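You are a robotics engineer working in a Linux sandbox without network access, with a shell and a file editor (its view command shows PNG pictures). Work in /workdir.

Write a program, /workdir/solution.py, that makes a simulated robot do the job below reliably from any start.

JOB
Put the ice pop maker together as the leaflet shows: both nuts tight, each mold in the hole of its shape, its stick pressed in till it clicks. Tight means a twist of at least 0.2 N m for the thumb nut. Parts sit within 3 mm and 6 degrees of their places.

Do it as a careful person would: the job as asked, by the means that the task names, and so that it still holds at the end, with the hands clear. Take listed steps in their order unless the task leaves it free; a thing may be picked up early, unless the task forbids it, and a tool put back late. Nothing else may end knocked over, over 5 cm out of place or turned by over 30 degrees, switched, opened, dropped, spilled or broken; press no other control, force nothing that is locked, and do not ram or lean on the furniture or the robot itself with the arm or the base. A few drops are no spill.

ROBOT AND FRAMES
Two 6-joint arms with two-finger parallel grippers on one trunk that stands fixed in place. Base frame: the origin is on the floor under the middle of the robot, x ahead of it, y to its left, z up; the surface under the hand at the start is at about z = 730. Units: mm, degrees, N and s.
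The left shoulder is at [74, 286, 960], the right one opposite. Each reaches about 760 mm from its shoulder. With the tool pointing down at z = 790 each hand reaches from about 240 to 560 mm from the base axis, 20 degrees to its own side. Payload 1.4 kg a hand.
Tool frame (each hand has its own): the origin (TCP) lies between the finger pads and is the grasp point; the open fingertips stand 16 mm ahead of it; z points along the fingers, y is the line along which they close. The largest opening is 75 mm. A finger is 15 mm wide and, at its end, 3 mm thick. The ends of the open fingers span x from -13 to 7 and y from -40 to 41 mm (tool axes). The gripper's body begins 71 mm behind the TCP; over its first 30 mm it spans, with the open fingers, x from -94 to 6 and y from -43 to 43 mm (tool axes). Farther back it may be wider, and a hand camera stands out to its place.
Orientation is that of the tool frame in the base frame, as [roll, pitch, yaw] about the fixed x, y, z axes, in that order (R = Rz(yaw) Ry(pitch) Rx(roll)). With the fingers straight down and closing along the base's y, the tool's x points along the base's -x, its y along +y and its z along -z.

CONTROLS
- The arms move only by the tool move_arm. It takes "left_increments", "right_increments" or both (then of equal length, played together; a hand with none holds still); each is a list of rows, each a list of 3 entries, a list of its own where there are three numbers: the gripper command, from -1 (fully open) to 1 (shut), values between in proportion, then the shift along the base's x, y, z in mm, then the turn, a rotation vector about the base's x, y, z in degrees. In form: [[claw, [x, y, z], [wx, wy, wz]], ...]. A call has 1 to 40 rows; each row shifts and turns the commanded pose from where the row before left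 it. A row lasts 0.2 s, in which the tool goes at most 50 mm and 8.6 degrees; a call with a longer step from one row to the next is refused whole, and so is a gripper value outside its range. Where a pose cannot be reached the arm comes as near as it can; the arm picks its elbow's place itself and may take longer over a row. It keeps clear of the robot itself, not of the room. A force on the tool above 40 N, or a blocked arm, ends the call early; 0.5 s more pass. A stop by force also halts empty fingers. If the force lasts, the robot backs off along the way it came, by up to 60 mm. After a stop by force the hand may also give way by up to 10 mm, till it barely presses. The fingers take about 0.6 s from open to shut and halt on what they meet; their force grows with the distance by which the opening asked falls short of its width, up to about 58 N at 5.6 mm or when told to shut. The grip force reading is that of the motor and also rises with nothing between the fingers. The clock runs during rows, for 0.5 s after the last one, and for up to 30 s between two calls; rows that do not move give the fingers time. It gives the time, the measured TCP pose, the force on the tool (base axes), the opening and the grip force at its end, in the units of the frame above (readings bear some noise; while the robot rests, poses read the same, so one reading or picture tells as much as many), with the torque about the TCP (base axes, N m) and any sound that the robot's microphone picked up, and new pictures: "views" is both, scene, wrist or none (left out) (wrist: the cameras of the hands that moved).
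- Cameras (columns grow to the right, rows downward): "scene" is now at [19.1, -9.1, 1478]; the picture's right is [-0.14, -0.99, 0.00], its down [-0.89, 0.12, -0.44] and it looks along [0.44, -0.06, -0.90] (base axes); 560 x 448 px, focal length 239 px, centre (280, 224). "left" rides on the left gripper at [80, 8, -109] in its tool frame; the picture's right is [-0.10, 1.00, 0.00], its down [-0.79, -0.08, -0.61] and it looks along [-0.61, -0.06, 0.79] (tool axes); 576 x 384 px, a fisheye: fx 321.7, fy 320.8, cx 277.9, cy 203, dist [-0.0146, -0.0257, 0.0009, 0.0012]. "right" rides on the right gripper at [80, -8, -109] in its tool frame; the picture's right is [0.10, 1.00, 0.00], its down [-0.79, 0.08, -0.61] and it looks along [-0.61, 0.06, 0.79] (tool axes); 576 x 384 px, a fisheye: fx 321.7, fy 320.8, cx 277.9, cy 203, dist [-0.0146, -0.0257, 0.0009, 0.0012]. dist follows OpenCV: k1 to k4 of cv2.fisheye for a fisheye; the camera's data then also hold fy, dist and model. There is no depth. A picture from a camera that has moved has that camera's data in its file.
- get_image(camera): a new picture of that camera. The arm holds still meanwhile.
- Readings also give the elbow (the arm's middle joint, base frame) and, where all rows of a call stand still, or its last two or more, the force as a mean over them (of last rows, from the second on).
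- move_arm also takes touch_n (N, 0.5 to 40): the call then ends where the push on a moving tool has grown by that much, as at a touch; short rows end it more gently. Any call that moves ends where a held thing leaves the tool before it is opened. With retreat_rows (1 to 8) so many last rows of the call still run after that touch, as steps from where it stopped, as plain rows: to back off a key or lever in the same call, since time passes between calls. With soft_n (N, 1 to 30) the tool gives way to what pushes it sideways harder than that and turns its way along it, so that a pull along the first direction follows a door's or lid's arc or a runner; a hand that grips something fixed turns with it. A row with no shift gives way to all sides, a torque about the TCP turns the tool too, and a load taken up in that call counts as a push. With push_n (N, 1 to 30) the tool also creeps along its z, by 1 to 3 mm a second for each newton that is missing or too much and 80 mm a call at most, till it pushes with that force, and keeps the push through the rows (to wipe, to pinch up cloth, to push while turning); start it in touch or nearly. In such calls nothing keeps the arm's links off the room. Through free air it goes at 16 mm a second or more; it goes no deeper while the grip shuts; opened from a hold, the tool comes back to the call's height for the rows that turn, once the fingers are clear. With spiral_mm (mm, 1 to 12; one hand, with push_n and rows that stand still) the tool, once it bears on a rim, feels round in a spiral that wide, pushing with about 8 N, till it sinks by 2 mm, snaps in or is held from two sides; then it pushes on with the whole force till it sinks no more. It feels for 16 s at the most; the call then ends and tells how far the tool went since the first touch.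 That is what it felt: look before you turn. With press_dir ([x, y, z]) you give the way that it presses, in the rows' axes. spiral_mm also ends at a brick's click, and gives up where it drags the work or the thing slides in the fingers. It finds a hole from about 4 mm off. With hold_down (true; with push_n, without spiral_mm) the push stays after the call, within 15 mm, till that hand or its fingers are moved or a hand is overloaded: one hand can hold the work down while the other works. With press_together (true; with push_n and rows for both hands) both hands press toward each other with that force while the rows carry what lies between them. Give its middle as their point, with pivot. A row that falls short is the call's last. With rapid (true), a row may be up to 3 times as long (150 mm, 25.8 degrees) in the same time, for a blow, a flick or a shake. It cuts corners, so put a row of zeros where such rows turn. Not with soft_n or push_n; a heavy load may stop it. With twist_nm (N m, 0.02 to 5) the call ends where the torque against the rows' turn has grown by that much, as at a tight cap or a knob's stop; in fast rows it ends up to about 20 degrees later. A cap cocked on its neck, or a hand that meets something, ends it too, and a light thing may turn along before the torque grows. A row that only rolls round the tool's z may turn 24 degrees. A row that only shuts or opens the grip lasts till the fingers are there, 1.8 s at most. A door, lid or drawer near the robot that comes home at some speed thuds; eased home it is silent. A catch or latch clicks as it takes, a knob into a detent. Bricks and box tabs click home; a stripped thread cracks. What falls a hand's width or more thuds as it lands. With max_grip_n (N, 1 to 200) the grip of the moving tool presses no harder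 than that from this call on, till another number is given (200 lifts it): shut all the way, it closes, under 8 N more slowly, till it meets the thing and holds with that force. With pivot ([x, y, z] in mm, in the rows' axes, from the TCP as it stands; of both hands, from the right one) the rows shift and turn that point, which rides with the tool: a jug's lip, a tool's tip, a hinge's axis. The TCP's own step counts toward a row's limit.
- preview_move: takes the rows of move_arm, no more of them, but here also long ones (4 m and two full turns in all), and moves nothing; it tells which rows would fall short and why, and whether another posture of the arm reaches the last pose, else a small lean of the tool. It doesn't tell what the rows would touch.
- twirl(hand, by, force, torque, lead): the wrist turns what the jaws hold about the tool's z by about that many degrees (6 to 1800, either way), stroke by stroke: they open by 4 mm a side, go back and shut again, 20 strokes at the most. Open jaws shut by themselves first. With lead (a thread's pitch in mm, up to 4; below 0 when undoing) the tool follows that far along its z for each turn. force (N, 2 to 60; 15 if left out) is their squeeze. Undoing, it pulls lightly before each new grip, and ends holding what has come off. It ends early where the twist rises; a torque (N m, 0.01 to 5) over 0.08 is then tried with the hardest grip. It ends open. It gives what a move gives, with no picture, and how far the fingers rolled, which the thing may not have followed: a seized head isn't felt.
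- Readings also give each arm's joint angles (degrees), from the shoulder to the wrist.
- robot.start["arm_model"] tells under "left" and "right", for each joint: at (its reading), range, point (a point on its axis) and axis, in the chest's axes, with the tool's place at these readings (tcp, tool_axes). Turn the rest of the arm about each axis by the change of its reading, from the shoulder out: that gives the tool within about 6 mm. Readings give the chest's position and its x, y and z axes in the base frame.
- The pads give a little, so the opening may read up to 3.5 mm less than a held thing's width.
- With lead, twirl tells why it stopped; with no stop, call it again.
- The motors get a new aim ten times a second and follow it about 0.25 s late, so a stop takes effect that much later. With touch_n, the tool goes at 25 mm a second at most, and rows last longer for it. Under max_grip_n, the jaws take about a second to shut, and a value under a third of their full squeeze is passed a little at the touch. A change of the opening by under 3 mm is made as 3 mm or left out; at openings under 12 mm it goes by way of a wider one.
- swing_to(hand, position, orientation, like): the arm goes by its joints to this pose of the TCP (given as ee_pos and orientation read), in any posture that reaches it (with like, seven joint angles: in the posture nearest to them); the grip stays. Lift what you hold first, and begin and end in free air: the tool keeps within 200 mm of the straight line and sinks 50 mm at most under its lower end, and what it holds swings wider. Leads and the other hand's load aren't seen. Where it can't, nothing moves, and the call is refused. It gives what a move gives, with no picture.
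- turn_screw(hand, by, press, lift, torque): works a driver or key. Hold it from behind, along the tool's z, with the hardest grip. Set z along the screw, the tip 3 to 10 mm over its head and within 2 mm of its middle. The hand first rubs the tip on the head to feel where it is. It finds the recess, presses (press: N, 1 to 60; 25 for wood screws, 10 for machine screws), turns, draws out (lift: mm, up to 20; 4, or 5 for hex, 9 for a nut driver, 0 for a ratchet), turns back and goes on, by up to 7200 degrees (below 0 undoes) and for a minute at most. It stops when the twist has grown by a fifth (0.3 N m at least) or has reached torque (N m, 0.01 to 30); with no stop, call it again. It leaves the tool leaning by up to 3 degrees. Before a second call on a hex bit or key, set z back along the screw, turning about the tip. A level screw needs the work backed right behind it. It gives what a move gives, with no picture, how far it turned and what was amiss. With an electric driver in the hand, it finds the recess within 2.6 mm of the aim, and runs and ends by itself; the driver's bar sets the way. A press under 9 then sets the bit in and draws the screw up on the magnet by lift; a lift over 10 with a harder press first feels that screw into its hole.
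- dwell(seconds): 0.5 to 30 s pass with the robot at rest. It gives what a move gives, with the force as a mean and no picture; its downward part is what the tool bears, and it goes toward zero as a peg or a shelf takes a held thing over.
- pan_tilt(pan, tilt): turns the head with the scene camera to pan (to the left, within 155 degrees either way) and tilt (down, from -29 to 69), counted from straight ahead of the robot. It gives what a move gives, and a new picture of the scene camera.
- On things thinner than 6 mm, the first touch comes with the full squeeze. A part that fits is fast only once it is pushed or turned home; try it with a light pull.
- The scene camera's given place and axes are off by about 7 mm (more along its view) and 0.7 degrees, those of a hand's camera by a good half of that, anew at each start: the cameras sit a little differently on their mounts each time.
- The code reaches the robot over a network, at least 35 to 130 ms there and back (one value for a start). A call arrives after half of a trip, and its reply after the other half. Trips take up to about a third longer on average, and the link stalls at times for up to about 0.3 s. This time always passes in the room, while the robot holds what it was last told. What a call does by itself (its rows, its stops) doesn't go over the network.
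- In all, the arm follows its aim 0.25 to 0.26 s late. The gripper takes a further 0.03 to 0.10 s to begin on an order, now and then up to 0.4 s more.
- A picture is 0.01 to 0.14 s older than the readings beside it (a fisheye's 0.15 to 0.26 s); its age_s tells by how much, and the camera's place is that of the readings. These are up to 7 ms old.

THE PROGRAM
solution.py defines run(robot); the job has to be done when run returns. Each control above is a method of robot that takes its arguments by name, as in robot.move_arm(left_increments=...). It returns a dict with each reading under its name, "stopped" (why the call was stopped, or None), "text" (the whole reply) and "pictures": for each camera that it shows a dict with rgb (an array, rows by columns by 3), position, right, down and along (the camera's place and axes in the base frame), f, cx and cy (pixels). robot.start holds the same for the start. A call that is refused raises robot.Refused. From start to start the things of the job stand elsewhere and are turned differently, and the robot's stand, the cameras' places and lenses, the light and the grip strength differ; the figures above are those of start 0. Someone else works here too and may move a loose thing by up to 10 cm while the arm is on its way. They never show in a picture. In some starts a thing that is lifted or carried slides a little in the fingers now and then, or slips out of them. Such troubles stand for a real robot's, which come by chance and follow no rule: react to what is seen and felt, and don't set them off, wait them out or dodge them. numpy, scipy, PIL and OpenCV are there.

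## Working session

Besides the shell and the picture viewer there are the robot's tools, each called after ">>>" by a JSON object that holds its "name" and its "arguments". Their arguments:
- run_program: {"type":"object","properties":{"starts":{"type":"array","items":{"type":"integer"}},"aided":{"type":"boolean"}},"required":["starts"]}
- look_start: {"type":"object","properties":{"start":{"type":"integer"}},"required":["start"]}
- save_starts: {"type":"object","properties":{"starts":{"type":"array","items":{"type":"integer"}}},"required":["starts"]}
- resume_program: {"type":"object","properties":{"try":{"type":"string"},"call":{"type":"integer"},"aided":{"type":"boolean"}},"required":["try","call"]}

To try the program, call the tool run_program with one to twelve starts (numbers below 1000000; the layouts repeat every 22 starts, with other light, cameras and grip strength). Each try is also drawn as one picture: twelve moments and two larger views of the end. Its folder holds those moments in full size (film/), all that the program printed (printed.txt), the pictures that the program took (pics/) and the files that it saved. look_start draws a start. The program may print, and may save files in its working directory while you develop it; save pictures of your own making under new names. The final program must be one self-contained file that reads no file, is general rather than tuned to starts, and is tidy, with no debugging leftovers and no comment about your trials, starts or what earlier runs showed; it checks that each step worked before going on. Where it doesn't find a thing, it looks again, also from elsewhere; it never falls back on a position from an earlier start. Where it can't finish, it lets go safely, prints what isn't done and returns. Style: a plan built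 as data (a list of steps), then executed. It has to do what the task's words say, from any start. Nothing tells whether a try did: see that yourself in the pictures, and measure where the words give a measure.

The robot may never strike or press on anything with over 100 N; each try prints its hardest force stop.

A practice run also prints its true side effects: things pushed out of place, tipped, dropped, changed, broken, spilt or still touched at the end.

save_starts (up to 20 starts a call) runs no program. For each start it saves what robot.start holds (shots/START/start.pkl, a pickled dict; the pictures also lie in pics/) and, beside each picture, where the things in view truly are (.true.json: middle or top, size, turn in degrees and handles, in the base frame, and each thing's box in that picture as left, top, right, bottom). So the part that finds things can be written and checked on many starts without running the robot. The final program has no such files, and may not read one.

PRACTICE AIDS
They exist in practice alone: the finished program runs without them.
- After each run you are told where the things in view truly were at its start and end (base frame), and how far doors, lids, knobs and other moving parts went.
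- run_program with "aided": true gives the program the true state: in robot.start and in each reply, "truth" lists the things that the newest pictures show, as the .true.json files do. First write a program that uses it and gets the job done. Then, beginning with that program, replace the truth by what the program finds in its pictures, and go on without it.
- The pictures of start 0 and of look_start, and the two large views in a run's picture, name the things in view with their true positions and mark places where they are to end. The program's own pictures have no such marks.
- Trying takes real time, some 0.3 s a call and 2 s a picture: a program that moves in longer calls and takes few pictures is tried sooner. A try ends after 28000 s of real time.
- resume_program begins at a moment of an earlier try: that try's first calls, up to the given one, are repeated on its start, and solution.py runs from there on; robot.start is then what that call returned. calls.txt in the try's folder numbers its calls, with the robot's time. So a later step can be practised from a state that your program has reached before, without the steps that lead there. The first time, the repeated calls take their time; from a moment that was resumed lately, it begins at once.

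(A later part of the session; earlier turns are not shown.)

```bash
cd /workdir; cat src/j_planner.py
```

```text
# ------------------------------------------------------------------ planning a part's way

# A hand's hold on a part: the tool's pose in the part's frame, the width between the fingers, its cost, the
# shifts by which the part leaves its place, and the tool's pose and opening before the fingers shut, if askew.
Hold = collections.namedtuple("Hold", "hand T width cost exit askew", defaults=[None, None])
# Where a part goes with a hold: to its "seat", onto a "shelf" to be taken anew, "over" to the other hand,
# or along the table by a "nudge".
Leg = collections.namedtuple("Leg", "cost hold to T next", defaults=[None])
# A part's seat: the thing that has it, the part's poses there, the heights over them at which the part has to
# get past a rim (each with its play), the tool's greatest angle from the upright, the hands that may do it,
# and the force that it takes.
Seat = collections.namedtuple("Seat", "parent poses gates lean hands force", defaults=[HANDS, 0])
REGRASP, DEAR, PUSHING = 3.0, 12.0, 6.0
ASKEW = np.array([2, 4, 2, 22, 8, 22, 8.0])
RESTS = {"stick": (104, 116), "mold": (0, 83, 180), "stand": (0, 90), "nut": (0, 90, 180), "plate": (0,)}


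def along(shifts, step):
    """Shifts at most a step apart along a way from zero through the given shifts."""
    corners = np.vstack([np.zeros(3), shifts])
    return np.vstack([np.linspace(a, b, 1 + max(1, math.ceil(norm(b - a) / step)))[1:]
                      for a, b in zip(corners, corners[1:])])


def cheapest(*legs):
    return min(filter(None, legs), key=lambda leg: leg.cost, default=None)


class Planner:
    """Finds the holds by which a part gets from where it is to a seat; whim varies the choice."""

    def __init__(self, world, body, whim=0.0, without=()):
        every = grasps_of(body.kind)
        self.every = Grasps(every.poses, every.widths, every.costs + whim * CHANCE.random(len(every.costs)))
        self.world, self.body, self.whim, self.sharing = world, body, whim, {}
        self.spaces = {hand: Space(world, hand, [body, *without], alone=True) for hand in HANDS}

    def free(self, poses):
        return self.spaces["left"].piece_room(self.body.shape, poses)

    def exits(self):
        """Ways by which the part gets clear of what is around it, with their costs; straight up comes first."""
        T = self.body.T
        heights = np.arange(5, 125, 5.0)
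        room = self.free(shifted(T, heights[:, None] * Z))
        socketed = T[2, 2] > 0.97 and room[0] < (BRUSHING if self.body.kind == "nut" else 2.5)
        if socketed or room.min() > BRUSHING:
            clear = np.flatnonzero((np.minimum.accumulate(room[::-1])[::-1] >= min(room.max(), 12) - 2) & (heights > 20))
            yield (0 if socketed else 2 * ramp(room[1:].min(), 7, 0)), [heights[clear[0] if len(clear) else -1] * Z]
        if not socketed:
            yield from self.detours()

    def detours(self):
        """The shortest free ways, on a lattice of shifts, by which the part gets out to various sides and up."""
        across, lifts = np.arange(-154, 155, 7.0), np.array([-7, -3, 1, 5, 8, 11, 14, 18, 24, 31, 38, 45, 52, 59.0])
        shifts, arm = block(across, across, lifts), self.body.arm
        room, start = self.free(shifted(self.body.T, shifts)), norm(shifts).argmin()
        if arm:
            i = np.flatnonzero(room > min(BRUSHING, room[start]) - 1)
            room[i] = np.minimum(room[i], self.spaces[arm.hand].room(shifted(arm.T, shifts[i])))
        pairs = cKDTree(block(*map(range, map(len, (across, across, lifts))))).query_pairs(1.8, output_type="ndarray")
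        pairs = pairs[room[pairs].min(1) > min(BRUSHING, room[start] - 0.3)]
        toil = 1 + 2.5 * ramp(room, 5, -1) + 2.5 * ramp(room, 12, 2) * (room < shifts[:, 2] - 2) + 25 * ramp(room, 0.5, -2)
        lengths = norm(shifts[pairs[:, 0]] - shifts[pairs[:, 1]]) * toil[pairs].mean(1)
        graph = coo_matrix((lengths / 150, pairs.T), (len(shifts),) * 2)
        costs, before = dijkstra(graph, False, start, return_predecessors=True)
        costs[(shifts[:, 2] < lifts[-1]) | (room < 6)] = np.inf
        while costs.min() < 10:
            way = [costs.argmin()]
            while way[-1] != start:
                way.append(before[way[-1]])
            yield costs.min(), list(shifts[way[::-1]])
            costs[norm(shifts - shifts[way[0]]) < 20 + 0.3 * norm(shifts[way[0], :2])] = np.inf

    def takings(self, hand, grasps, openings, exits):
        """The cost of taking the part with each of some grasps, and the way out that goes with it."""
        space, poses = self.spaces[hand], self.body.T @ grasps.poses
        reaching = hardship(space, [backed(poses, distance) for distance in (0, 15, 32, STAND_OFF)], openings)
        i, costs = np.flatnonzero(np.isfinite(reaching)), np.full((len(exits), len(poses)), np.inf)
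        for k, (cost, way) in enumerate(exits if len(i) else ()):
            leaving = hardship(space, [shifted(poses[i], by) for by in along(way, 22)], grasps.widths[i])
            costs[k, i] = cost + np.maximum(reaching[i], leaving) + grasps.costs[i] + 0.4 * (1 + poses[i, 2, 2])
        return costs.min(0), [exits[k][1] for k in costs.argmin(0)]

    def askew(self, index, changes):
        """Grasps that are shifted and turned about the pads, and opened wider, by shares of ASKEW."""
        every, changes = self.every[index], changes * ASKEW
        R = Rotation.from_rotvec(changes[:, 3:6], degrees=True).as_matrix()
        poses = every.poses @ pose(R, PAD + changes[:, :3] - R @ PAD)
        openings = np.minimum(every.widths + 13 + changes[:, 6], FULL_OPEN)
        return Grasps(poses, every.widths, every.costs + 1 + norm(changes[:, 3:6:2]) / 15), openings

    def squeezes(self, hand, exits):
        """Holds for a cramped place: the fingers come in askew, and turn the part as they shut."""
        space, body = self.spaces[hand], self.body
        itself = [(body.shape, np.eye(4))]
        index = np.repeat(np.flatnonzero(space.arm.solve(body.T @ self.every.poses)[1] > -12), 12)
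        changes = CHANCE.uniform(-1, 1, (len(index), 7))
        for kept, scale in ((120, 0.5), (60, 0.4), (40, 0.3), (30, 0.25), (20, 0.2), (20, 0.12), (12, 0.08), (12, 0)):
            if not len(index):
                return []
            grasps, openings = self.askew(index, changes)
            room = np.minimum(space.arm.solve(body.T @ grasps.poses)[1] - 3, 5)
            for distance in (0, 18, STAND_OFF):
                i = np.flatnonzero(room > -12)
                if len(i):
                    poses = backed(grasps.poses[i], distance)
                    room[i] = np.min([room[i], hand_room(poses, openings[i], itself) - 1,
                                      space.room(body.T @ poses, openings[i])], 0)
            best = np.argsort(grasps.costs / 2 - room)
            best = best[np.sort(np.unique(index[best], return_index=True)[1])][:kept]
            best = np.repeat(best[room[best] > (-12 if scale else BRUSHING)], 16 if scale else 1)
            steps = CHANCE.normal(size=(len(best), 7)) * scale * (np.arange(len(best)) % 16 > 0)[:, None]
            index, changes = index[best], np.clip(changes[best] + steps, -1, 1)
        if not len(index):
            return []
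        grasps, openings = self.askew(index, changes)
        costs, ways = self.takings(hand, grasps, openings, exits)
        square = self.every[index]
        return [Hold(hand, square.poses[i], square.widths[i], costs[i], ways[i], (grasps.poses[i], openings[i]))
                for i in best_of(costs, grasps.poses, 6)]

    def seatings(self, hand, grasps, seat):
        """The cost of seating the part with each of some grasps, and the best of the seat's poses for each."""
        poses = (seat.parent.T @ seat.poses)[:, None] @ grasps.poses
        lean = np.arccos((-poses[..., 2, 2]).clip(-1, 1)) / RAD
        costs, which = np.full(lean.shape, np.inf), np.nonzero((lean < seat.lean) & (hand in seat.hands))
        if len(which[0]):
            poses = poses[which]
            stages = [poses, backed(poses, 20), backed(poses, 45)]
            stages += [shifted(poses, by) for by in along([(seat.gates[0][0] + 15) * Z], 30)]
            openings = grasps.widths[which[1]] + AJAR
            costs[which] = hardship(self.spaces[hand], stages, openings) + (lean[which] / 45) ** 2
            costs[which] += yielding(hand, poses, -seat.force * Z) if seat.force else 0
        return costs.min(0) + grasps.costs, seat.poses[costs.argmin(0)]

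    def holds(self, hand, costs, count, exits=None):
        every = self.every
        return [Hold(hand, every.poses[i], every.widths[i], costs[i], exits and exits[i])
                for i in best_of(costs, every.poses, count)]

    def first_holds(self, exits, seat=None):
        """The best holds for taking the part, and the best of those that suit the seat as well."""
        holds, every = [], self.every
        if not exits:
            return holds
        for hand in HANDS:
            costs, ways = self.takings(hand, every, every.widths + AJAR, exits)
            holds += self.holds(hand, costs, 10, ways)
            i = np.flatnonzero(np.isfinite(costs))
            if seat and len(i):
                both = costs[i] + self.seatings(hand, every[i], seat)[0]
                holds += [Hold(hand, every.poses[k], every.widths[k], costs[k], ways[k])
                          for k in i[best_of(both, every.poses[i], 1)]]
        if min([hold.cost for hold in holds] + [9]) > exits[0][0] + 2.5:
            holds += [hold for hand in HANDS for hold in self.squeezes(hand, exits)]
        return holds

    def crowding(self, hold):
        """The cost of each grasp while another hand has this hold."""
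        key = hold.T.tobytes()
        if key not in self.sharing:
            room = sharing(self.body.kind, hold.T, hold.width)
            self.sharing[key] = np.where(room > 3, 3 * ramp(room, 16, 3) ** 2, np.inf)
        return self.sharing[key]

    def meeting(self, giver, taker):
        """A pose of the part in the air at which two hands can both hold it."""
        R, near = Rotation.random(5000, CHANCE).as_matrix(), max(self.world.table[0, 0] + 60, 310)
        spots = CHANCE.uniform((near, -130, 880), (max(near + 90, 470), 130, 1060), (len(R), 3))
        poses = pose(R, spots - R @ self.body.shape.centre)
        slack = np.min([self.world.arms[hold.hand].solve(backed(poses @ hold.T, distance))[1]
                        for hold in (giver, taker) for distance in (0, STAND_OFF)], 0)
        order = np.argsort(poses[:, 2, 3] / 100 + 3 * ramp(slack, 30, 8) + 99 * (slack < 8))[:60]
        poses = poses[order[slack[order] > 8]]
        for hold, distance in itertools.product((giver, taker), (0, STAND_OFF)):
            if len(poses):
                load = (self.body.shape, invert(hold.T)) if distance == 0 else None
                poses = poses[self.spaces[hold.hand].room(backed(poses @ hold.T, distance), hold.width + 20, load) > 20]
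        for T in poses[:12]:
            arms = [self.world.arms[hold.hand] for hold in (giver, taker)]
            space = Space(self.world, taker.hand, self.world.bodies, alone=True)
            space.add_arm(arms[0], T @ giver.T, giver.width + AJAR)
            ends = np.array([backed(T @ taker.T, distance) for distance in (0, STAND_OFF)])
            balls = [arm.balls(arm.solve(T @ hold.T)[0]) for arm, hold in zip(arms, (giver, taker))]
            if space.room(ends, taker.width + AJAR).min() > 2 and cdist(*balls).min() > 2 * ARM_BALL + 25:
                return T
        return None

    @functools.lru_cache(maxsize=4)
    def shelves(self, leans):
        """Poses at which the part can rest free on the table, a board or the rack; without leans, as it is held."""
        world, shape = self.world, self.body.shape
        rack, board, plate = (world.one(kind) for kind in ("rack", "board", "plate"))
        areas = [(rack.T, (-150, 150), (200, 500), 0), (board.T, (-120, -115), (120, 115), BOARD_TOP),
                 (rack.T, (-120, -110), (120, 110), BOARD_TOP)]
        if shape.radius < 20:
            areas += [(rack.T, (-95, -5), (95, 110), RACK_TOP)]
            areas += [(plate.T, (x - 15, -4), (x + 15, 4), PLATE_TOP) for x in (-70, 70) if plate]
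        spots = np.vstack([apply(T, CHANCE.uniform((*low, z), (*high, z), (300, 3))) for T, low, high, z in areas])
        spots = spots[cdist(spots, apply(rack.T, RACK_HOLES)).min(1) > 16]
        R = self.body.T[:3, :3]
        if leans:
            R = rot(Y, CHANCE.choice(leans, len(spots))) @ rot(Z, 90 * CHANCE.integers(4, size=len(spots)))
        R = rot(Z, CHANCE.uniform(0, 360, len(spots))) @ R
        poses = pose(R, spots - (R @ shape.centre) * (1, 1, 0) - (R[:, 2] @ shape.corners.T).min(1)[:, None] * Z)
        poses = poses[self.free(shifted(poses, 15 * Z)) > 13.5]
        return poses[(self.free(shifted(poses, 30 * Z)) > 25) & (self.free(shifted(poses, 90 * Z)) > 25)]

    def shelf(self, *holds, leans=(0,)):
        """A pose at which the part can be put down with one hold and taken up with the next."""
        poses, costs = self.shelves(leans), 0
        for hold in holds:
            if len(poses):
                tools = poses @ hold.T
                stages = [tools, backed(tools, 25), backed(tools, STAND_OFF), shifted(tools, 40 * Z)]
                own = hardship(self.spaces[hold.hand], stages, np.full(len(poses), hold.width + 20))
                poses, costs = poses[np.isfinite(own)], (costs + own)[np.isfinite(own)]
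        return poses[costs.argmin()] if len(poses) else None

    def resting_place(self, hold):
        """A pose at which the part can be put down with a hold: upright if it may be, else as it may lie."""
        rests = RESTS[family(self.body.kind)]
        places = (self.shelf(hold, leans=leans) for leans in (rests[:1], rests, ()))
        return next((T for T in places if T is not None), None)

    def chains(self, firsts, seat):
        """Orders of holds that may lead to the seat: cost, holds, and how each passes to the next."""
        every, stands = self.every, family(self.body.kind) in ("mold", "nut")
        floor = Shape("wood", [slab(900, 900, -50, 0)], step=900)
        seating = {hand: self.seatings(hand, every, seat)[0] for hand in HANDS}
        lasts = [hold for hand in HANDS for hold in self.holds(hand, seating[hand], 8)]
        for first in firsts:
            taker = OTHER[first.hand]
            for last in self.holds(taker, seating[taker] + self.crowding(first), 4):
                yield first.cost + REGRASP + last.cost, (first, last), "over"
            upright = stands and hand_room(first.T[None], first.width + AJAR, [(floor, np.eye(4))])[0] > 1.5
            for last in lasts:
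                if upright:
                    yield first.cost + REGRASP - 0.5 + last.cost, (first, last), "shelf"
                if last.hand == first.hand:
                    for middle in self.holds(taker, every.costs + self.crowding(first) + self.crowding(last), 2):
                        yield first.cost + 2 * REGRASP + middle.cost + last.cost, (first, middle, last), "over"

    def held(self):
        arm = self.body.arm
        return Hold(arm.hand, invert(self.body.grip), arm.opening, 0.0, None)

    def way_out(self):
        """The best shifts by which the part, as it is held, gets clear of what is around it; None if there are none."""
        hold, least, best = self.held(), np.inf, None
        for cost, way in itertools.islice(self.exits(), 10):
            poses = shifted(self.body.T @ hold.T, along(way, 15))
            cost += hardship(self.spaces[hold.hand], poses[:, None], np.array([hold.width]))[0]
            if cost < least:
                least, best = cost, way
            if least < 1:
                break
        return best

    def leg(self, seat):
        """The next leg of the part's way to the seat, from where it lies or with the hold that it is in."""
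        if self.body.arm:
            return self.best_leg([self.held()], seat)
        exits = self.exits()
        tried = list(itertools.islice(exits, 1))
        leg = self.best_leg(self.first_holds(tried, seat), seat)
        if not leg or leg.hold.cost > 7:
            firsts = self.first_holds(tried + list(itertools.islice(exits, 10)), seat)
            leg = cheapest(leg, self.best_leg(firsts, seat)) or self.aside(firsts)
        if not leg or leg.hold.cost > 9:
            leg = cheapest(leg, self.nudge())
        return leg

    def least_cost(self):
        """What it costs to take the part at all."""
        exits, costs = self.exits(), [np.inf]
        for count in (1, 10):
            if min(costs) > 6:
                costs += [hold.cost for hold in self.first_holds(list(itertools.islice(exits, count)))]
        return min(costs)

    def aside(self, firsts):
        """A leg that only takes the part out of a cramped place, to where it lies more in the open."""
        for hold in sorted(firsts, key=lambda hold: hold.cost)[:3]:
            T = self.resting_place(hold)
            if T is not None:
                return Leg(hold.cost + DEAR, hold, "shelf", T)
        return None

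    def prospect(self, by):
        """What it would cost to take the part straight up, if it lay shifted by so much."""
        other = copy.copy(self)
        other.body = copy.copy(self.body)
        other.body.T = shifted(self.body.T, by)
        costs = [other.takings(hand, self.every, self.every.widths + AJAR, [(0, [45 * Z])])[0].min() for hand in HANDS]
        return min(*costs, DEAR) + 6 * ramp(self.free(shifted(other.body.T, along([90 * Z], 15))).min(), 3, -3)

    def pushes(self, by, count=4000):
        """For each hand that can, the best pose from which its fingertips push the part along by so much."""
        body, way = self.body, unit(by)
        points, normals, _ = body.shape.skin(400)
        points, middle = apply(body.T, points), apply(body.T, points.mean(0))
        aside = abs((points - middle) @ np.cross(Z, way))
        rear = np.flatnonzero((normals @ body.T[:3, :3].T @ way < -0.6) & (points[:, 2] < middle[2] + 4) & (aside < 15))
        if len(rear):
            i, R = CHANCE.choice(rear, count), Rotation.random(count, CHANCE).as_matrix()
            R = np.where(R[:, 2:, 2:] > 0, R * (-1, 1, -1), R)
            poses = pose(R, points[i] - CHANCE.uniform(7, 13, (count, 1)) * way - R @ FINGERTIP)
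            for hand, space in self.spaces.items():
                k = np.flatnonzero(np.minimum(space.arm.solve(poses)[1], space.arm.solve(shifted(poses, by))[1]) > 4)
                for stage in (poses, backed(poses, 15), backed(poses, 35)):
                    k = k[hand_room(stage[k], PUSHING, [(body.shape, body.T)]) > 2.5] if len(k) else k
                if len(k):
                    stages = [poses[k], *(shifted(poses[k], step) for step in along([by + 5 * way], 20))]
                    stages += [backed(end, distance) for end in (stages[0], stages[-1]) for distance in (20, STAND_OFF)]
                    costs = hardship(space, stages, np.full(len(k), PUSHING)) + aside[i[k]] / 5
                    if np.isfinite(costs.min()):
                        yield Hold(hand, invert(body.T) @ poses[k[costs.argmin()]], PUSHING, costs.min(), [by + 5 * way])

    def nudge(self):
        """A leg that pushes a part, which no hand can take, along the table to a better place."""
        goals, edge = [], self.world.table[0, 0] + 10 + self.body.shape.radius
        for way, length in itertools.product(rot(Z, range(0, 360, 15)) @ X, (25, 50, 80)):
            steps = along([length * way], 8)
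            safe = way[0] > -0.01 or self.body.centre[0] + length * way[0] > edge
            if safe and self.free(shifted(self.body.T, steps + 2 * Z)).min() > BRUSHING:
                goals.append((self.prospect(length * way) + length / 60 + self.whim * CHANCE.random(), length * way))
        legs = (Leg(DEAR - 2 + cost + hold.cost, hold, "nudge", None)
                for cost, by in sorted(goals, key=lambda goal: goal[0]) for hold in self.pushes(by))
        return cheapest(*itertools.islice(legs, 6))

    def best_leg(self, firsts, seat):
        cost, leg = np.inf, None
        for hand in seat.hands:
            own = [hold for hold in firsts if hold.hand == hand]
            if own:
                grasps = Grasps(np.array([hold.T for hold in own]), *zip(*(hold[2:4] for hold in own)))
                costs, poses = self.seatings(hand, grasps, seat)
                if costs.min() < cost:
                    cost = costs.min()
                    leg = Leg(cost, own[costs.argmin()], "seat", poses[costs.argmin()])
        if not firsts or cost < min(hold.cost for hold in firsts) + REGRASP:
            return leg
        for total, holds, how in sorted(self.chains(firsts, seat), key=lambda chain: chain[0])[:40]:
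            if total > cost:
                break
            stations = [(self.meeting if how == "over" else self.shelf)(*pair) for pair in zip(holds, holds[1:])]
            if all(T is not None for T in stations):
                return Leg(total, holds[0], how, stations[0], holds[1])
        return leg
```

```bash
cd /workdir; cat src/l_handling.py src/n_job.py src/o_run.py
```

```text
# ------------------------------------------------------------------ taking, carrying and letting go

GRIP_FORCE = {"base": 50, "stand": 50, "plate": 200, "nut": 40, "mold": 25, "stick": 50}
NUDGED = np.array([1.5, 1.5, 0.3, 0.5, 0.5, 2.5])


class Handler(Surveyor):
    """Takes things and moves them."""

    whim = 0.0

    def confirm(self, body, hand):
        """Looks at a thing that is about to be taken, and makes sure that it is where it was."""
        world, before = self.world, body.T
        world.loosen([body], NUDGED)
        pictures = self.look(hand)
        if body.support < (0.65 if body.kind == "nut" else 0.5) and not body.arm and not body.home:
            world.refit(pictures, body)
            body.doubted |= body.evidence > 20 and body.support < 0.4
        self.expect_no_surprise()
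        if body.kind == "nut" and not body.arm and world.turn_up(pictures, body):
            raise Failure("the nut lies the other way up")
        if norm(gap(before, body.T)[0]) > 10 or angle(before[:3, 2], body.T[:3, 2]) > 8:
            raise Failure(f"the {body.kind} has moved")

    def disturb(self, body):
        """Takes in that the fingers may have shifted a thing, which is then looked for anew if it lies loose."""
        self.world.loosen([body], 2 * NUDGED)
        if not body.arm and not body.home:
            body.doubted = True
            self.world.loosen([self.world.one("rack")], NUDGED * LEVEL)

    def widest(self, body, hand, local, least):
        """The widest opening from the least up with which the fingers have room on their way in."""
        openings = np.minimum(least + np.array([14, 9, 4, 0]), FULL_OPEN)
        space = Space(self.world, hand, [body])
        room = np.min([space.room(np.tile(backed(body.T @ local, distance), (4, 1, 1)), openings)
                       for distance in (0, 15, 32, STAND_OFF)], 0)
        return openings[np.minimum(room, (openings - least) / 2 + 4.5).argmax()]

    def reach(self, body, hand, local, opening):
        """Brings the open fingers round a thing, to a pose in its frame."""
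        self.openings[hand] = opening
        self.travel(hand, backed(body.T @ local, STAND_OFF), alone=not body.arm)
        self.confirm(body, hand)
        self.slide(hand, backed(body.T @ local, 32))
        self.settle(hand, backed(body.T @ local, 26), 1.5, 1.0, 1)
        self.slide(hand, body.T @ local, pace=5)
        self.settle(hand, body.T @ local, 1.5, 1.2, 4)
        if norm(gap(self.arms[hand].T, body.T @ local)[0]) > 5:
            self.disturb(body)
            raise Failure(f"the {hand} hand does not get to the {body.kind}")

    def pinch(self, body, hold):
        """Brings the fingers round a thing and shuts them on it."""
        local, least = hold.askew or (hold.T, hold.width + AJAR)
        self.reach(body, hold.hand, local, self.widest(body, hold.hand, local, least))
        self.open_to(hold.hand, 0, max_grip_n=GRIP_FORCE[family(body.kind)])
        opening = self.arms[hold.hand].opening
        if not max(hold.width - 5, 0.8) < opening < hold.width + 3.5:
            self.disturb(body)
            raise Failure(f"the {body.kind} is not between the fingers")

    def note_held(self, body, hold):
        """Takes in that the fingers have shut on a thing, which centres it and turns it flat to them."""
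        world, arm = self.world, self.arms[hold.hand]
        T, axes, pad = arm.T @ invert(hold.T), arm.T[:3, :3], apply(arm.T, PAD)
        if hold.askew:
            world.put(body, T, np.array([2.5, 1, 2.5, 3, 6, 3]), arm, axes, pad)
        else:
            world.pass_to(body, arm)
            world.loosen([body], np.array([0.4, 3, 0.4, 3, 1.5, 3]), axes, pad)
            world.tie(body, T, arm, np.array([4, 0.3, 4, 0.8, 6, 0.8]), axes, pad)

    def check_hold(self, body):
        """Makes sure by a picture how a thing lies in the fingers."""
        self.look(body.arm.hand)
        self.expect_no_surprise()

    def take(self, body, hold):
        """Takes a thing out of its place; if it is caught on the way, it is put back."""
        hand, arm, way = hold.hand, self.arms[hold.hand], hold.exit
        self.pinch(body, hold)
        self.note_held(body, hold)
        body.home = None
        if hold.askew:
            self.relax(hand)
            self.look(hand)
        if hold.askew or body.T[2, 2] < 0.97:
            way = Planner(self.world, body).way_out() or way
        poses = [arm.T, *shifted(arm.T, along([unit(way[0]) * min(norm(way[0]), 7), *way], 30))]
        for count, T in enumerate(poses[1:]):
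            self.slide(hand, T, pace=7, rest=0)
            lag = gap(arm.reading, self.aims[hand])[0]
            if norm(lag[:2]) > 12 or lag[2] > 20:
                self.relax(hand)
                for back in poses[count::-1]:
                    self.slide(hand, back, pace=7, rest=0)
                self.let_go(hand)
                self.disturb(body)
                raise Failure(f"the {body.kind} is caught on its way out")
        self.check_hold(body)

    def let_go(self, hand):
        """Opens the fingers and draws them back."""
        arm = self.arms[hand]
        self.world.jolt(arm)
        if arm.load:
            self.world.pass_to(arm.load, None)
        self.open_to(hand, arm.opening + AJAR + 2)
        self.slide(hand, backed(arm.T, 50), pace=8)

    def hand_over(self, body, leg):
        giver = body.arm.hand
        self.travel(giver, leg.T @ invert(body.grip))
        self.check_hold(body)
        self.pinch(body, leg.next)
        self.note_held(body, leg.next)
        self.let_go(giver)
        self.world.jolt(body.arm)
        self.park(giver)
        self.check_hold(body)

    def put_down(self, body, T):
        """Sets a held thing down on a flat place."""
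        hand = body.arm.hand
        self.travel(hand, shifted(T, 30 * Z) @ invert(body.grip))
        self.look(hand)
        self.line_up(body, shifted(T, 6 * Z), 3)
        self.lower(hand, body.T[2, 3] - T[2, 3] + 3)
        self.let_go(hand)
        rest = shifted(T, (body.T[:3, 3] - T[:3, 3]) * (1, 1, 0))
        self.world.put(body, rest, np.array([3, 3, 1, 1, 1, 4] if T[2, 2] > 0.99 else [4, 4, 3, 6, 6, 6]))
        self.look(hand)

    def lay_aside(self, body):
        """Frees the hand that holds a thing, by putting the thing wherever it can rest."""
        planner = Planner(self.world, body)
        T = planner.resting_place(planner.held())
        if T is None:
            raise Failure(f"there is no place to put the {body.kind} down")
        self.put_down(body, T)

    def nudge(self, body, hold):
        """Pushes a thing along with the fingertips, after which it has to be found anew."""
        arm, (by,) = self.arms[hold.hand], hold.exit
        self.reach(body, hold.hand, hold.T, hold.width)
        start = arm.T
        for step in along([by], 20):
            self.slide(hold.hand, shifted(start, step), pace=4)
        body.T, body.doubted = shifted(body.T, (arm.T - start)[:3, 3] * (1, 1, 0) - 5 * unit(by)), True
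        self.world.loosen([body], 4 * NUDGED)
        self.slide(hold.hand, shifted(arm.T, -5 * unit(by)))
        self.slide(hold.hand, backed(arm.T, 50), pace=8)
        raise Failure(f"the {body.kind} had to be pushed into the open")

    def fetch(self, bodies, seat):
        """Gets one of some parts into a hand that can seat it; gives the part and its pose in the seat."""
        for load in [arm.load for arm in self.arms.values() if arm.load and arm.load not in bodies]:
            self.lay_aside(load)
        bodies = [body for body in bodies if body.arm] or bodies
        for _ in range(7):
            legs = [(body, Planner(self.world, body, self.whim).leg(seat)) for body in bodies]
            body, leg = min(legs, key=lambda each: each[1].cost if each[1] else np.inf)
            if not leg:
                break
            bodies = [body]
            if leg.to == "nudge":
                self.nudge(body, leg.hold)
            if not body.arm:
                self.take(body, leg.hold)
                shift, rotation = gap(leg.hold.T, invert(body.grip))
                if norm(shift) > 6 or norm(rotation) > 10:
                    continue
            if leg.to == "seat":
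                return body, leg.T
            if leg.to == "over":
                self.hand_over(body, leg)
            else:
                self.put_down(body, leg.T)
        raise Failure(f"no way is found to bring the {bodies[0].kind} to its place")

    def withdraw(self, hand):
        """Gets a hand out of a tight spot, back along its fingers or upward."""
        arm, space = self.arms[hand], Space(self.world, hand)
        load = arm.load and (arm.load.shape, arm.load.grip)
        if not load and self.openings[hand] == 0:
            self.relax(hand)
            self.open_to(hand, arm.opening + AJAR + 5)
        if space.room([arm.T], load=load)[0] > 12:
            return
        plain, aslant = [Z] if load else [-arm.T[:3, 2], Z], unit(rot(Z, range(0, 360, 45)) @ X + Z / 3)
        ways = []
        for bonus, directions in ((8, plain), (0, aslant)):
            for length, direction in itertools.product((50, 90), directions):
                poses = np.array(between(arm.T, shifted(arm.T, length * direction), 10, 9))
                if arm.solve(poses)[1].min() > 1:
                    room = space.room(poses, load=load)
                    ways.append((bonus + min(room[-1], 15) + 3 * min(room.min(), 6), poses[-1]))
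        if ways:
            self.slide(hand, max(ways, key=lambda way: way[0])[1], pace=7)

    def off_by(self, body, T, level):
        """How far a thing lies sideways from where it would be at pose T, from its underside up to a level."""
        low, high = body.shape.solids[0].low, body.shape.solids[0].high
        corners = block((low[0], high[0]), (low[1], high[1]), (0, level)) * (0.85, 0.5, 1)
        return norm((apply(body.T, corners) - apply(T, corners))[:, :2]).max()

    def line_up(self, body, T, within, level=0.0, tries=6):
        """Brings a held thing to T, until it lies no more than so far to the side or meets something below."""
        hand = body.arm.hand
        while tries > 0:
            above = max(body.T[2, 3] - T[2, 3] - 12, 0)
            self.slide(hand, shifted(T, above * Z) @ invert(body.grip), pace=6)
            tries -= 0.25 if above else 1
            if self.strain(hand) > 9 or self.off_by(body, T, level) < within and abs(body.T[2, 3] - T[2, 3]) < 2:
                break

    def sink(self, body, T, ease):
        """Lowers a held thing to T by short steps, unless it meets something and the strain grows beyond ease."""
        hand = body.arm.hand
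        for _ in range(5):
            above = body.T[2, 3] - T[2, 3]
            if above > 1.5 and self.strain(hand) < ease:
                self.slide(hand, shifted(T, max(above - 7, 0) * Z) @ invert(body.grip), pace=2.5)

    def lower(self, hand, depth):
        """Aims the tool so much lower, less by what it presses on something already."""
        depth -= max(self.strain(hand) - 4, 0)
        self.steer(hand, [shifted(self.aims[hand], -depth * Z)], 3, 9)
# ------------------------------------------------------------------ the job

# Steps of one stage may be taken in any order; a stage begins when the one before it is done.
Step = collections.namedtuple("Step", "stage action kind where", defaults=["", ""])
PLAN = [
    Step(0, "survey"),
    Step(1, "draw_near", "base"),
    Step(2, "stand_up", "sticks"),
    *[Step(3, "place", "stand", where) for where in ("left", "right")],
    Step(4, "place", "plate", "top"),
    *[Step(5, "screw", "nut", where) for where in ("right", "left")],
    *[Step(6, "place", form + " mold", where) for where in ("far", "near") for form in FORMS],
    *[Step(7, "plug", form + " stick", where) for where in ("far", "near") for form in FORMS],
    Step(8, "inspect"),
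]
ATTEMPTS, WITHIN_REACH = 12, 440.0


class Job(Fitter):
    """The actions of the plan, and its execution."""

    done = ()

    def pull_for(self, base):
        """The shift that brings the base's sockets to where a hand reaches down on them, and the one that needs it."""
        space = Space(self.world, "left", [base], alone=True)
        space.floor -= 50
        farthest_pull = min(self.world.table[0, 0] + 70 - base.T[0, 3], 0)
        shifts = block(np.arange(0, farthest_pull - 1, -10), (0, -15, 15, 30, 45), (0,))
        sockets = apply(base.T, block((STUD_X, -STUD_X), (0,), (0,))) + shifts[:, None]
        beyond = np.min([norm((sockets - foot)[..., :2]) for foot in ARM_FOOT.values()], 0) - WITHIN_REACH
        beyond = np.maximum(beyond, sockets[..., 0] - WITHIN_REACH).clip(0)
        rooms = np.array([space.piece_room(base.shape, shifted(base.T, along([by], 20))).min() for by in shifts])
        costs = 4 * beyond.max(1) + norm(shifts * (0.5, 1, 0)) + 8 * (min(rooms[0], 20) - rooms).clip(0)
        best = costs.argmin() if costs[0] - costs.min() > 35 else 0
        return shifts[best], sockets[0, beyond[0].argmax()]

    def drag(self, base, socket, by):
        """Slides the base along the table by one of its sockets."""
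        every, holds = grasps_of(base.kind), []
        poses = base.T @ every.poses
        stages = [poses, backed(poses, STAND_OFF), shifted(poses, by / 2), backed(shifted(poses, by), 50),
                  shifted(poses, by)]
        for hand in HANDS:
            costs = hardship(Space(self.world, hand, [base], alone=True), stages, every.widths + AJAR)
            costs += every.costs + poses[:, 2, 2] + norm(poses[:, :3, 3] - socket) / 100
            costs += self.whim * CHANCE.random(len(costs))
            holds += [Hold(hand, every.poses[i], every.widths[i], costs[i]) for i in best_of(costs, poses, 1)]
        if not holds:
            raise Failure("no hand reaches the base")
        hold = min(holds, key=lambda hold: hold.cost)
        hand, arm = hold.hand, self.arms[hold.hand]
        self.pinch(base, hold)
        start = arm.T
        for pace in (6, 3):
            self.slide(hand, shifted(start, by), pace)
        base.T = twist(np.concatenate(gap(start, arm.T)) * LEVEL, start[:3, 3]) @ base.T
        self.world.loosen([base], np.array([2, 2, 0.1, 0.05, 0.05, 3]), about=arm.T[:3, 3])
        self.relax(hand)
        self.let_go(hand)
        self.look(hand)
        self.expect_no_surprise()

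    def draw_near(self, kind, _):
        base = self.world.one(kind)
        for _ in range(3):
            by, socket = self.pull_for(base)
            if not by.any():
                break
            self.drag(base, socket, by)

    def stand_up(self, *_):
        """Stands those sticks in the rack that would be hard to get at once the assembly is in the way."""
        world = self.world
        for stick in [stick for stick in world.all("stick") if stick.arm or stick.T[2, 2] < 0.9]:
            if not stick.arm:
                gone = [body for body in world.bodies if body.kind in COUNTS]
                assembly = world.add("assembly", world.one("base").T, np.zeros(6))
                later = Planner(world, stick, without=gone).least_cost()
                world.remove(assembly)
                if later < 6 + 2 * self.whim or later < Planner(world, stick).least_cost() + 1.5:
                    continue
            for seat in rack_seats(world)[:3]:
                if Planner(world, stick, self.whim).leg(seat):
                    self.set_in(stick, seat, self.fetch([stick], seat)[1])
                    break

    def occupant(self, kind, where):
        """The part that is in a place, if there is one."""
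        bodies = self.world.all(kind)
        if all(body.home != where for body in bodies):
            with contextlib.suppress(Failure):
                seat = seat_of(self.world, kind, where)
                for body in [body for body in bodies if not body.home and not body.arm and sits(body, seat)][:1]:
                    body.home = where
        return next((body for body in bodies if body.home == where), None)

    def spares(self, kind):
        bodies = [body for body in self.world.all(kind) if not body.home]
        if not bodies:
            raise Failure(f"no {kind} is found")
        return bodies

    def place(self, kind, where):
        if kind.split()[0] in FORMS and not any(arm.load for arm in self.arms.values()):
            self.straighten()
        seat, body = seat_of(self.world, kind, where), self.occupant(kind, where)
        if not body:
            body, T = self.fetch(self.spares(kind), seat)
            self.set_in(body, seat, T)
            body.home = where
        return body, seat

    def screw(self, kind, where):
        seat, nut = seat_of(self.world, kind, where), self.occupant(kind, where)
        if nut:
            hand = max(HANDS, key=lambda hand: len(sweep(self.world, hand, seat.parent)))
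        else:
            nut, _ = self.fetch(self.spares(kind), seat)
            hand = nut.arm.hand
            self.start_nut(nut, seat)
            nut.home = where
        self.screw_down(nut, seat, hand)

    def plug(self, kind, where):
        stick, seat = self.place(kind, where)
        if not stick.clicked:
            self.press_home(stick, seat)

    def inspect(self, *_):
        """Looks the assembly over from both sides, and makes sure that every part is still in its place."""
        world = self.world
        world.shake()
        points = apply(world.one("plate").T, block(np.linspace(-120, 120, 7), (-43, 43), (25,)))
        for hand in HANDS:
            self.scan(hand, points, 2, flattest=70)
        self.expect_no_surprise()
        self.straighten()
        for body in world.built():
            if body.kind.split()[0] in FORMS and not sits(body, seat_of(world, body.kind, body.home), 1.5):
                body.home = None
                raise Failure(f"a {body.kind} has come out of its place")
        for hand in HANDS:
            self.park(hand)

    def recover(self, keep):
        """Gets the hands clear, puts down what they hold unless it is to be kept, and looks round."""
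        for _ in range(4):
            try:
                for hand in HANDS:
                    self.withdraw(hand)
                for body in [arm.load for arm in self.arms.values() if arm.load]:
                    if body.doubted or not keep:
                        self.lay_aside(body)
                self.review()
                return
            except Exception as failure:
                print("While recovering:", failure)

    def attempt(self, step, count):
        """Tries a step; tells whether it worked."""
        self.whim = min(0.5 * count, 3)
        try:
            getattr(self, step.action)(step.kind, step.where)
            return True
        except Exception as failure:
            print(f"{describe(step)}, attempt {count + 1}: {failure}")
            self.recover(keep=count % 3 < 2 and count + 1 < ATTEMPTS)
            return False

    def execute(self, plan):
        """Takes the steps stage by stage, a failed one again after the others; gives those that are not done."""
        counts, step = collections.Counter(), None
        while True:
            self.done = [each for each in self.done if not each.where or self.occupant(each.kind, each.where)]
            left = [each for each in plan if each not in self.done]
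            ready = [each for each in left if each.stage == left[0].stage and counts[each] < ATTEMPTS]
            if not ready:
                return left
            if step not in ready or not any(arm.load for arm in self.arms.values()):
                step = min(ready, key=lambda each: counts[each] // 2)
            if self.attempt(step, counts[step]):
                self.done.append(step)
            counts[step] += 1

    def finish(self):
        self.recover(keep=False)
        for hand in HANDS:
            with contextlib.suppress(Failure):
                self.park(hand)


def describe(step):
    return " ".join(word for word in (step.action.replace("_", " "), step.where, step.kind) if word)
def run(robot):
    job = Job(robot)
    left = job.execute(PLAN)
    if left:
        job.finish()
        print("Not done:", "; ".join(describe(step) for step in left))
    else:
        print("The ice pop maker is assembled.")
```

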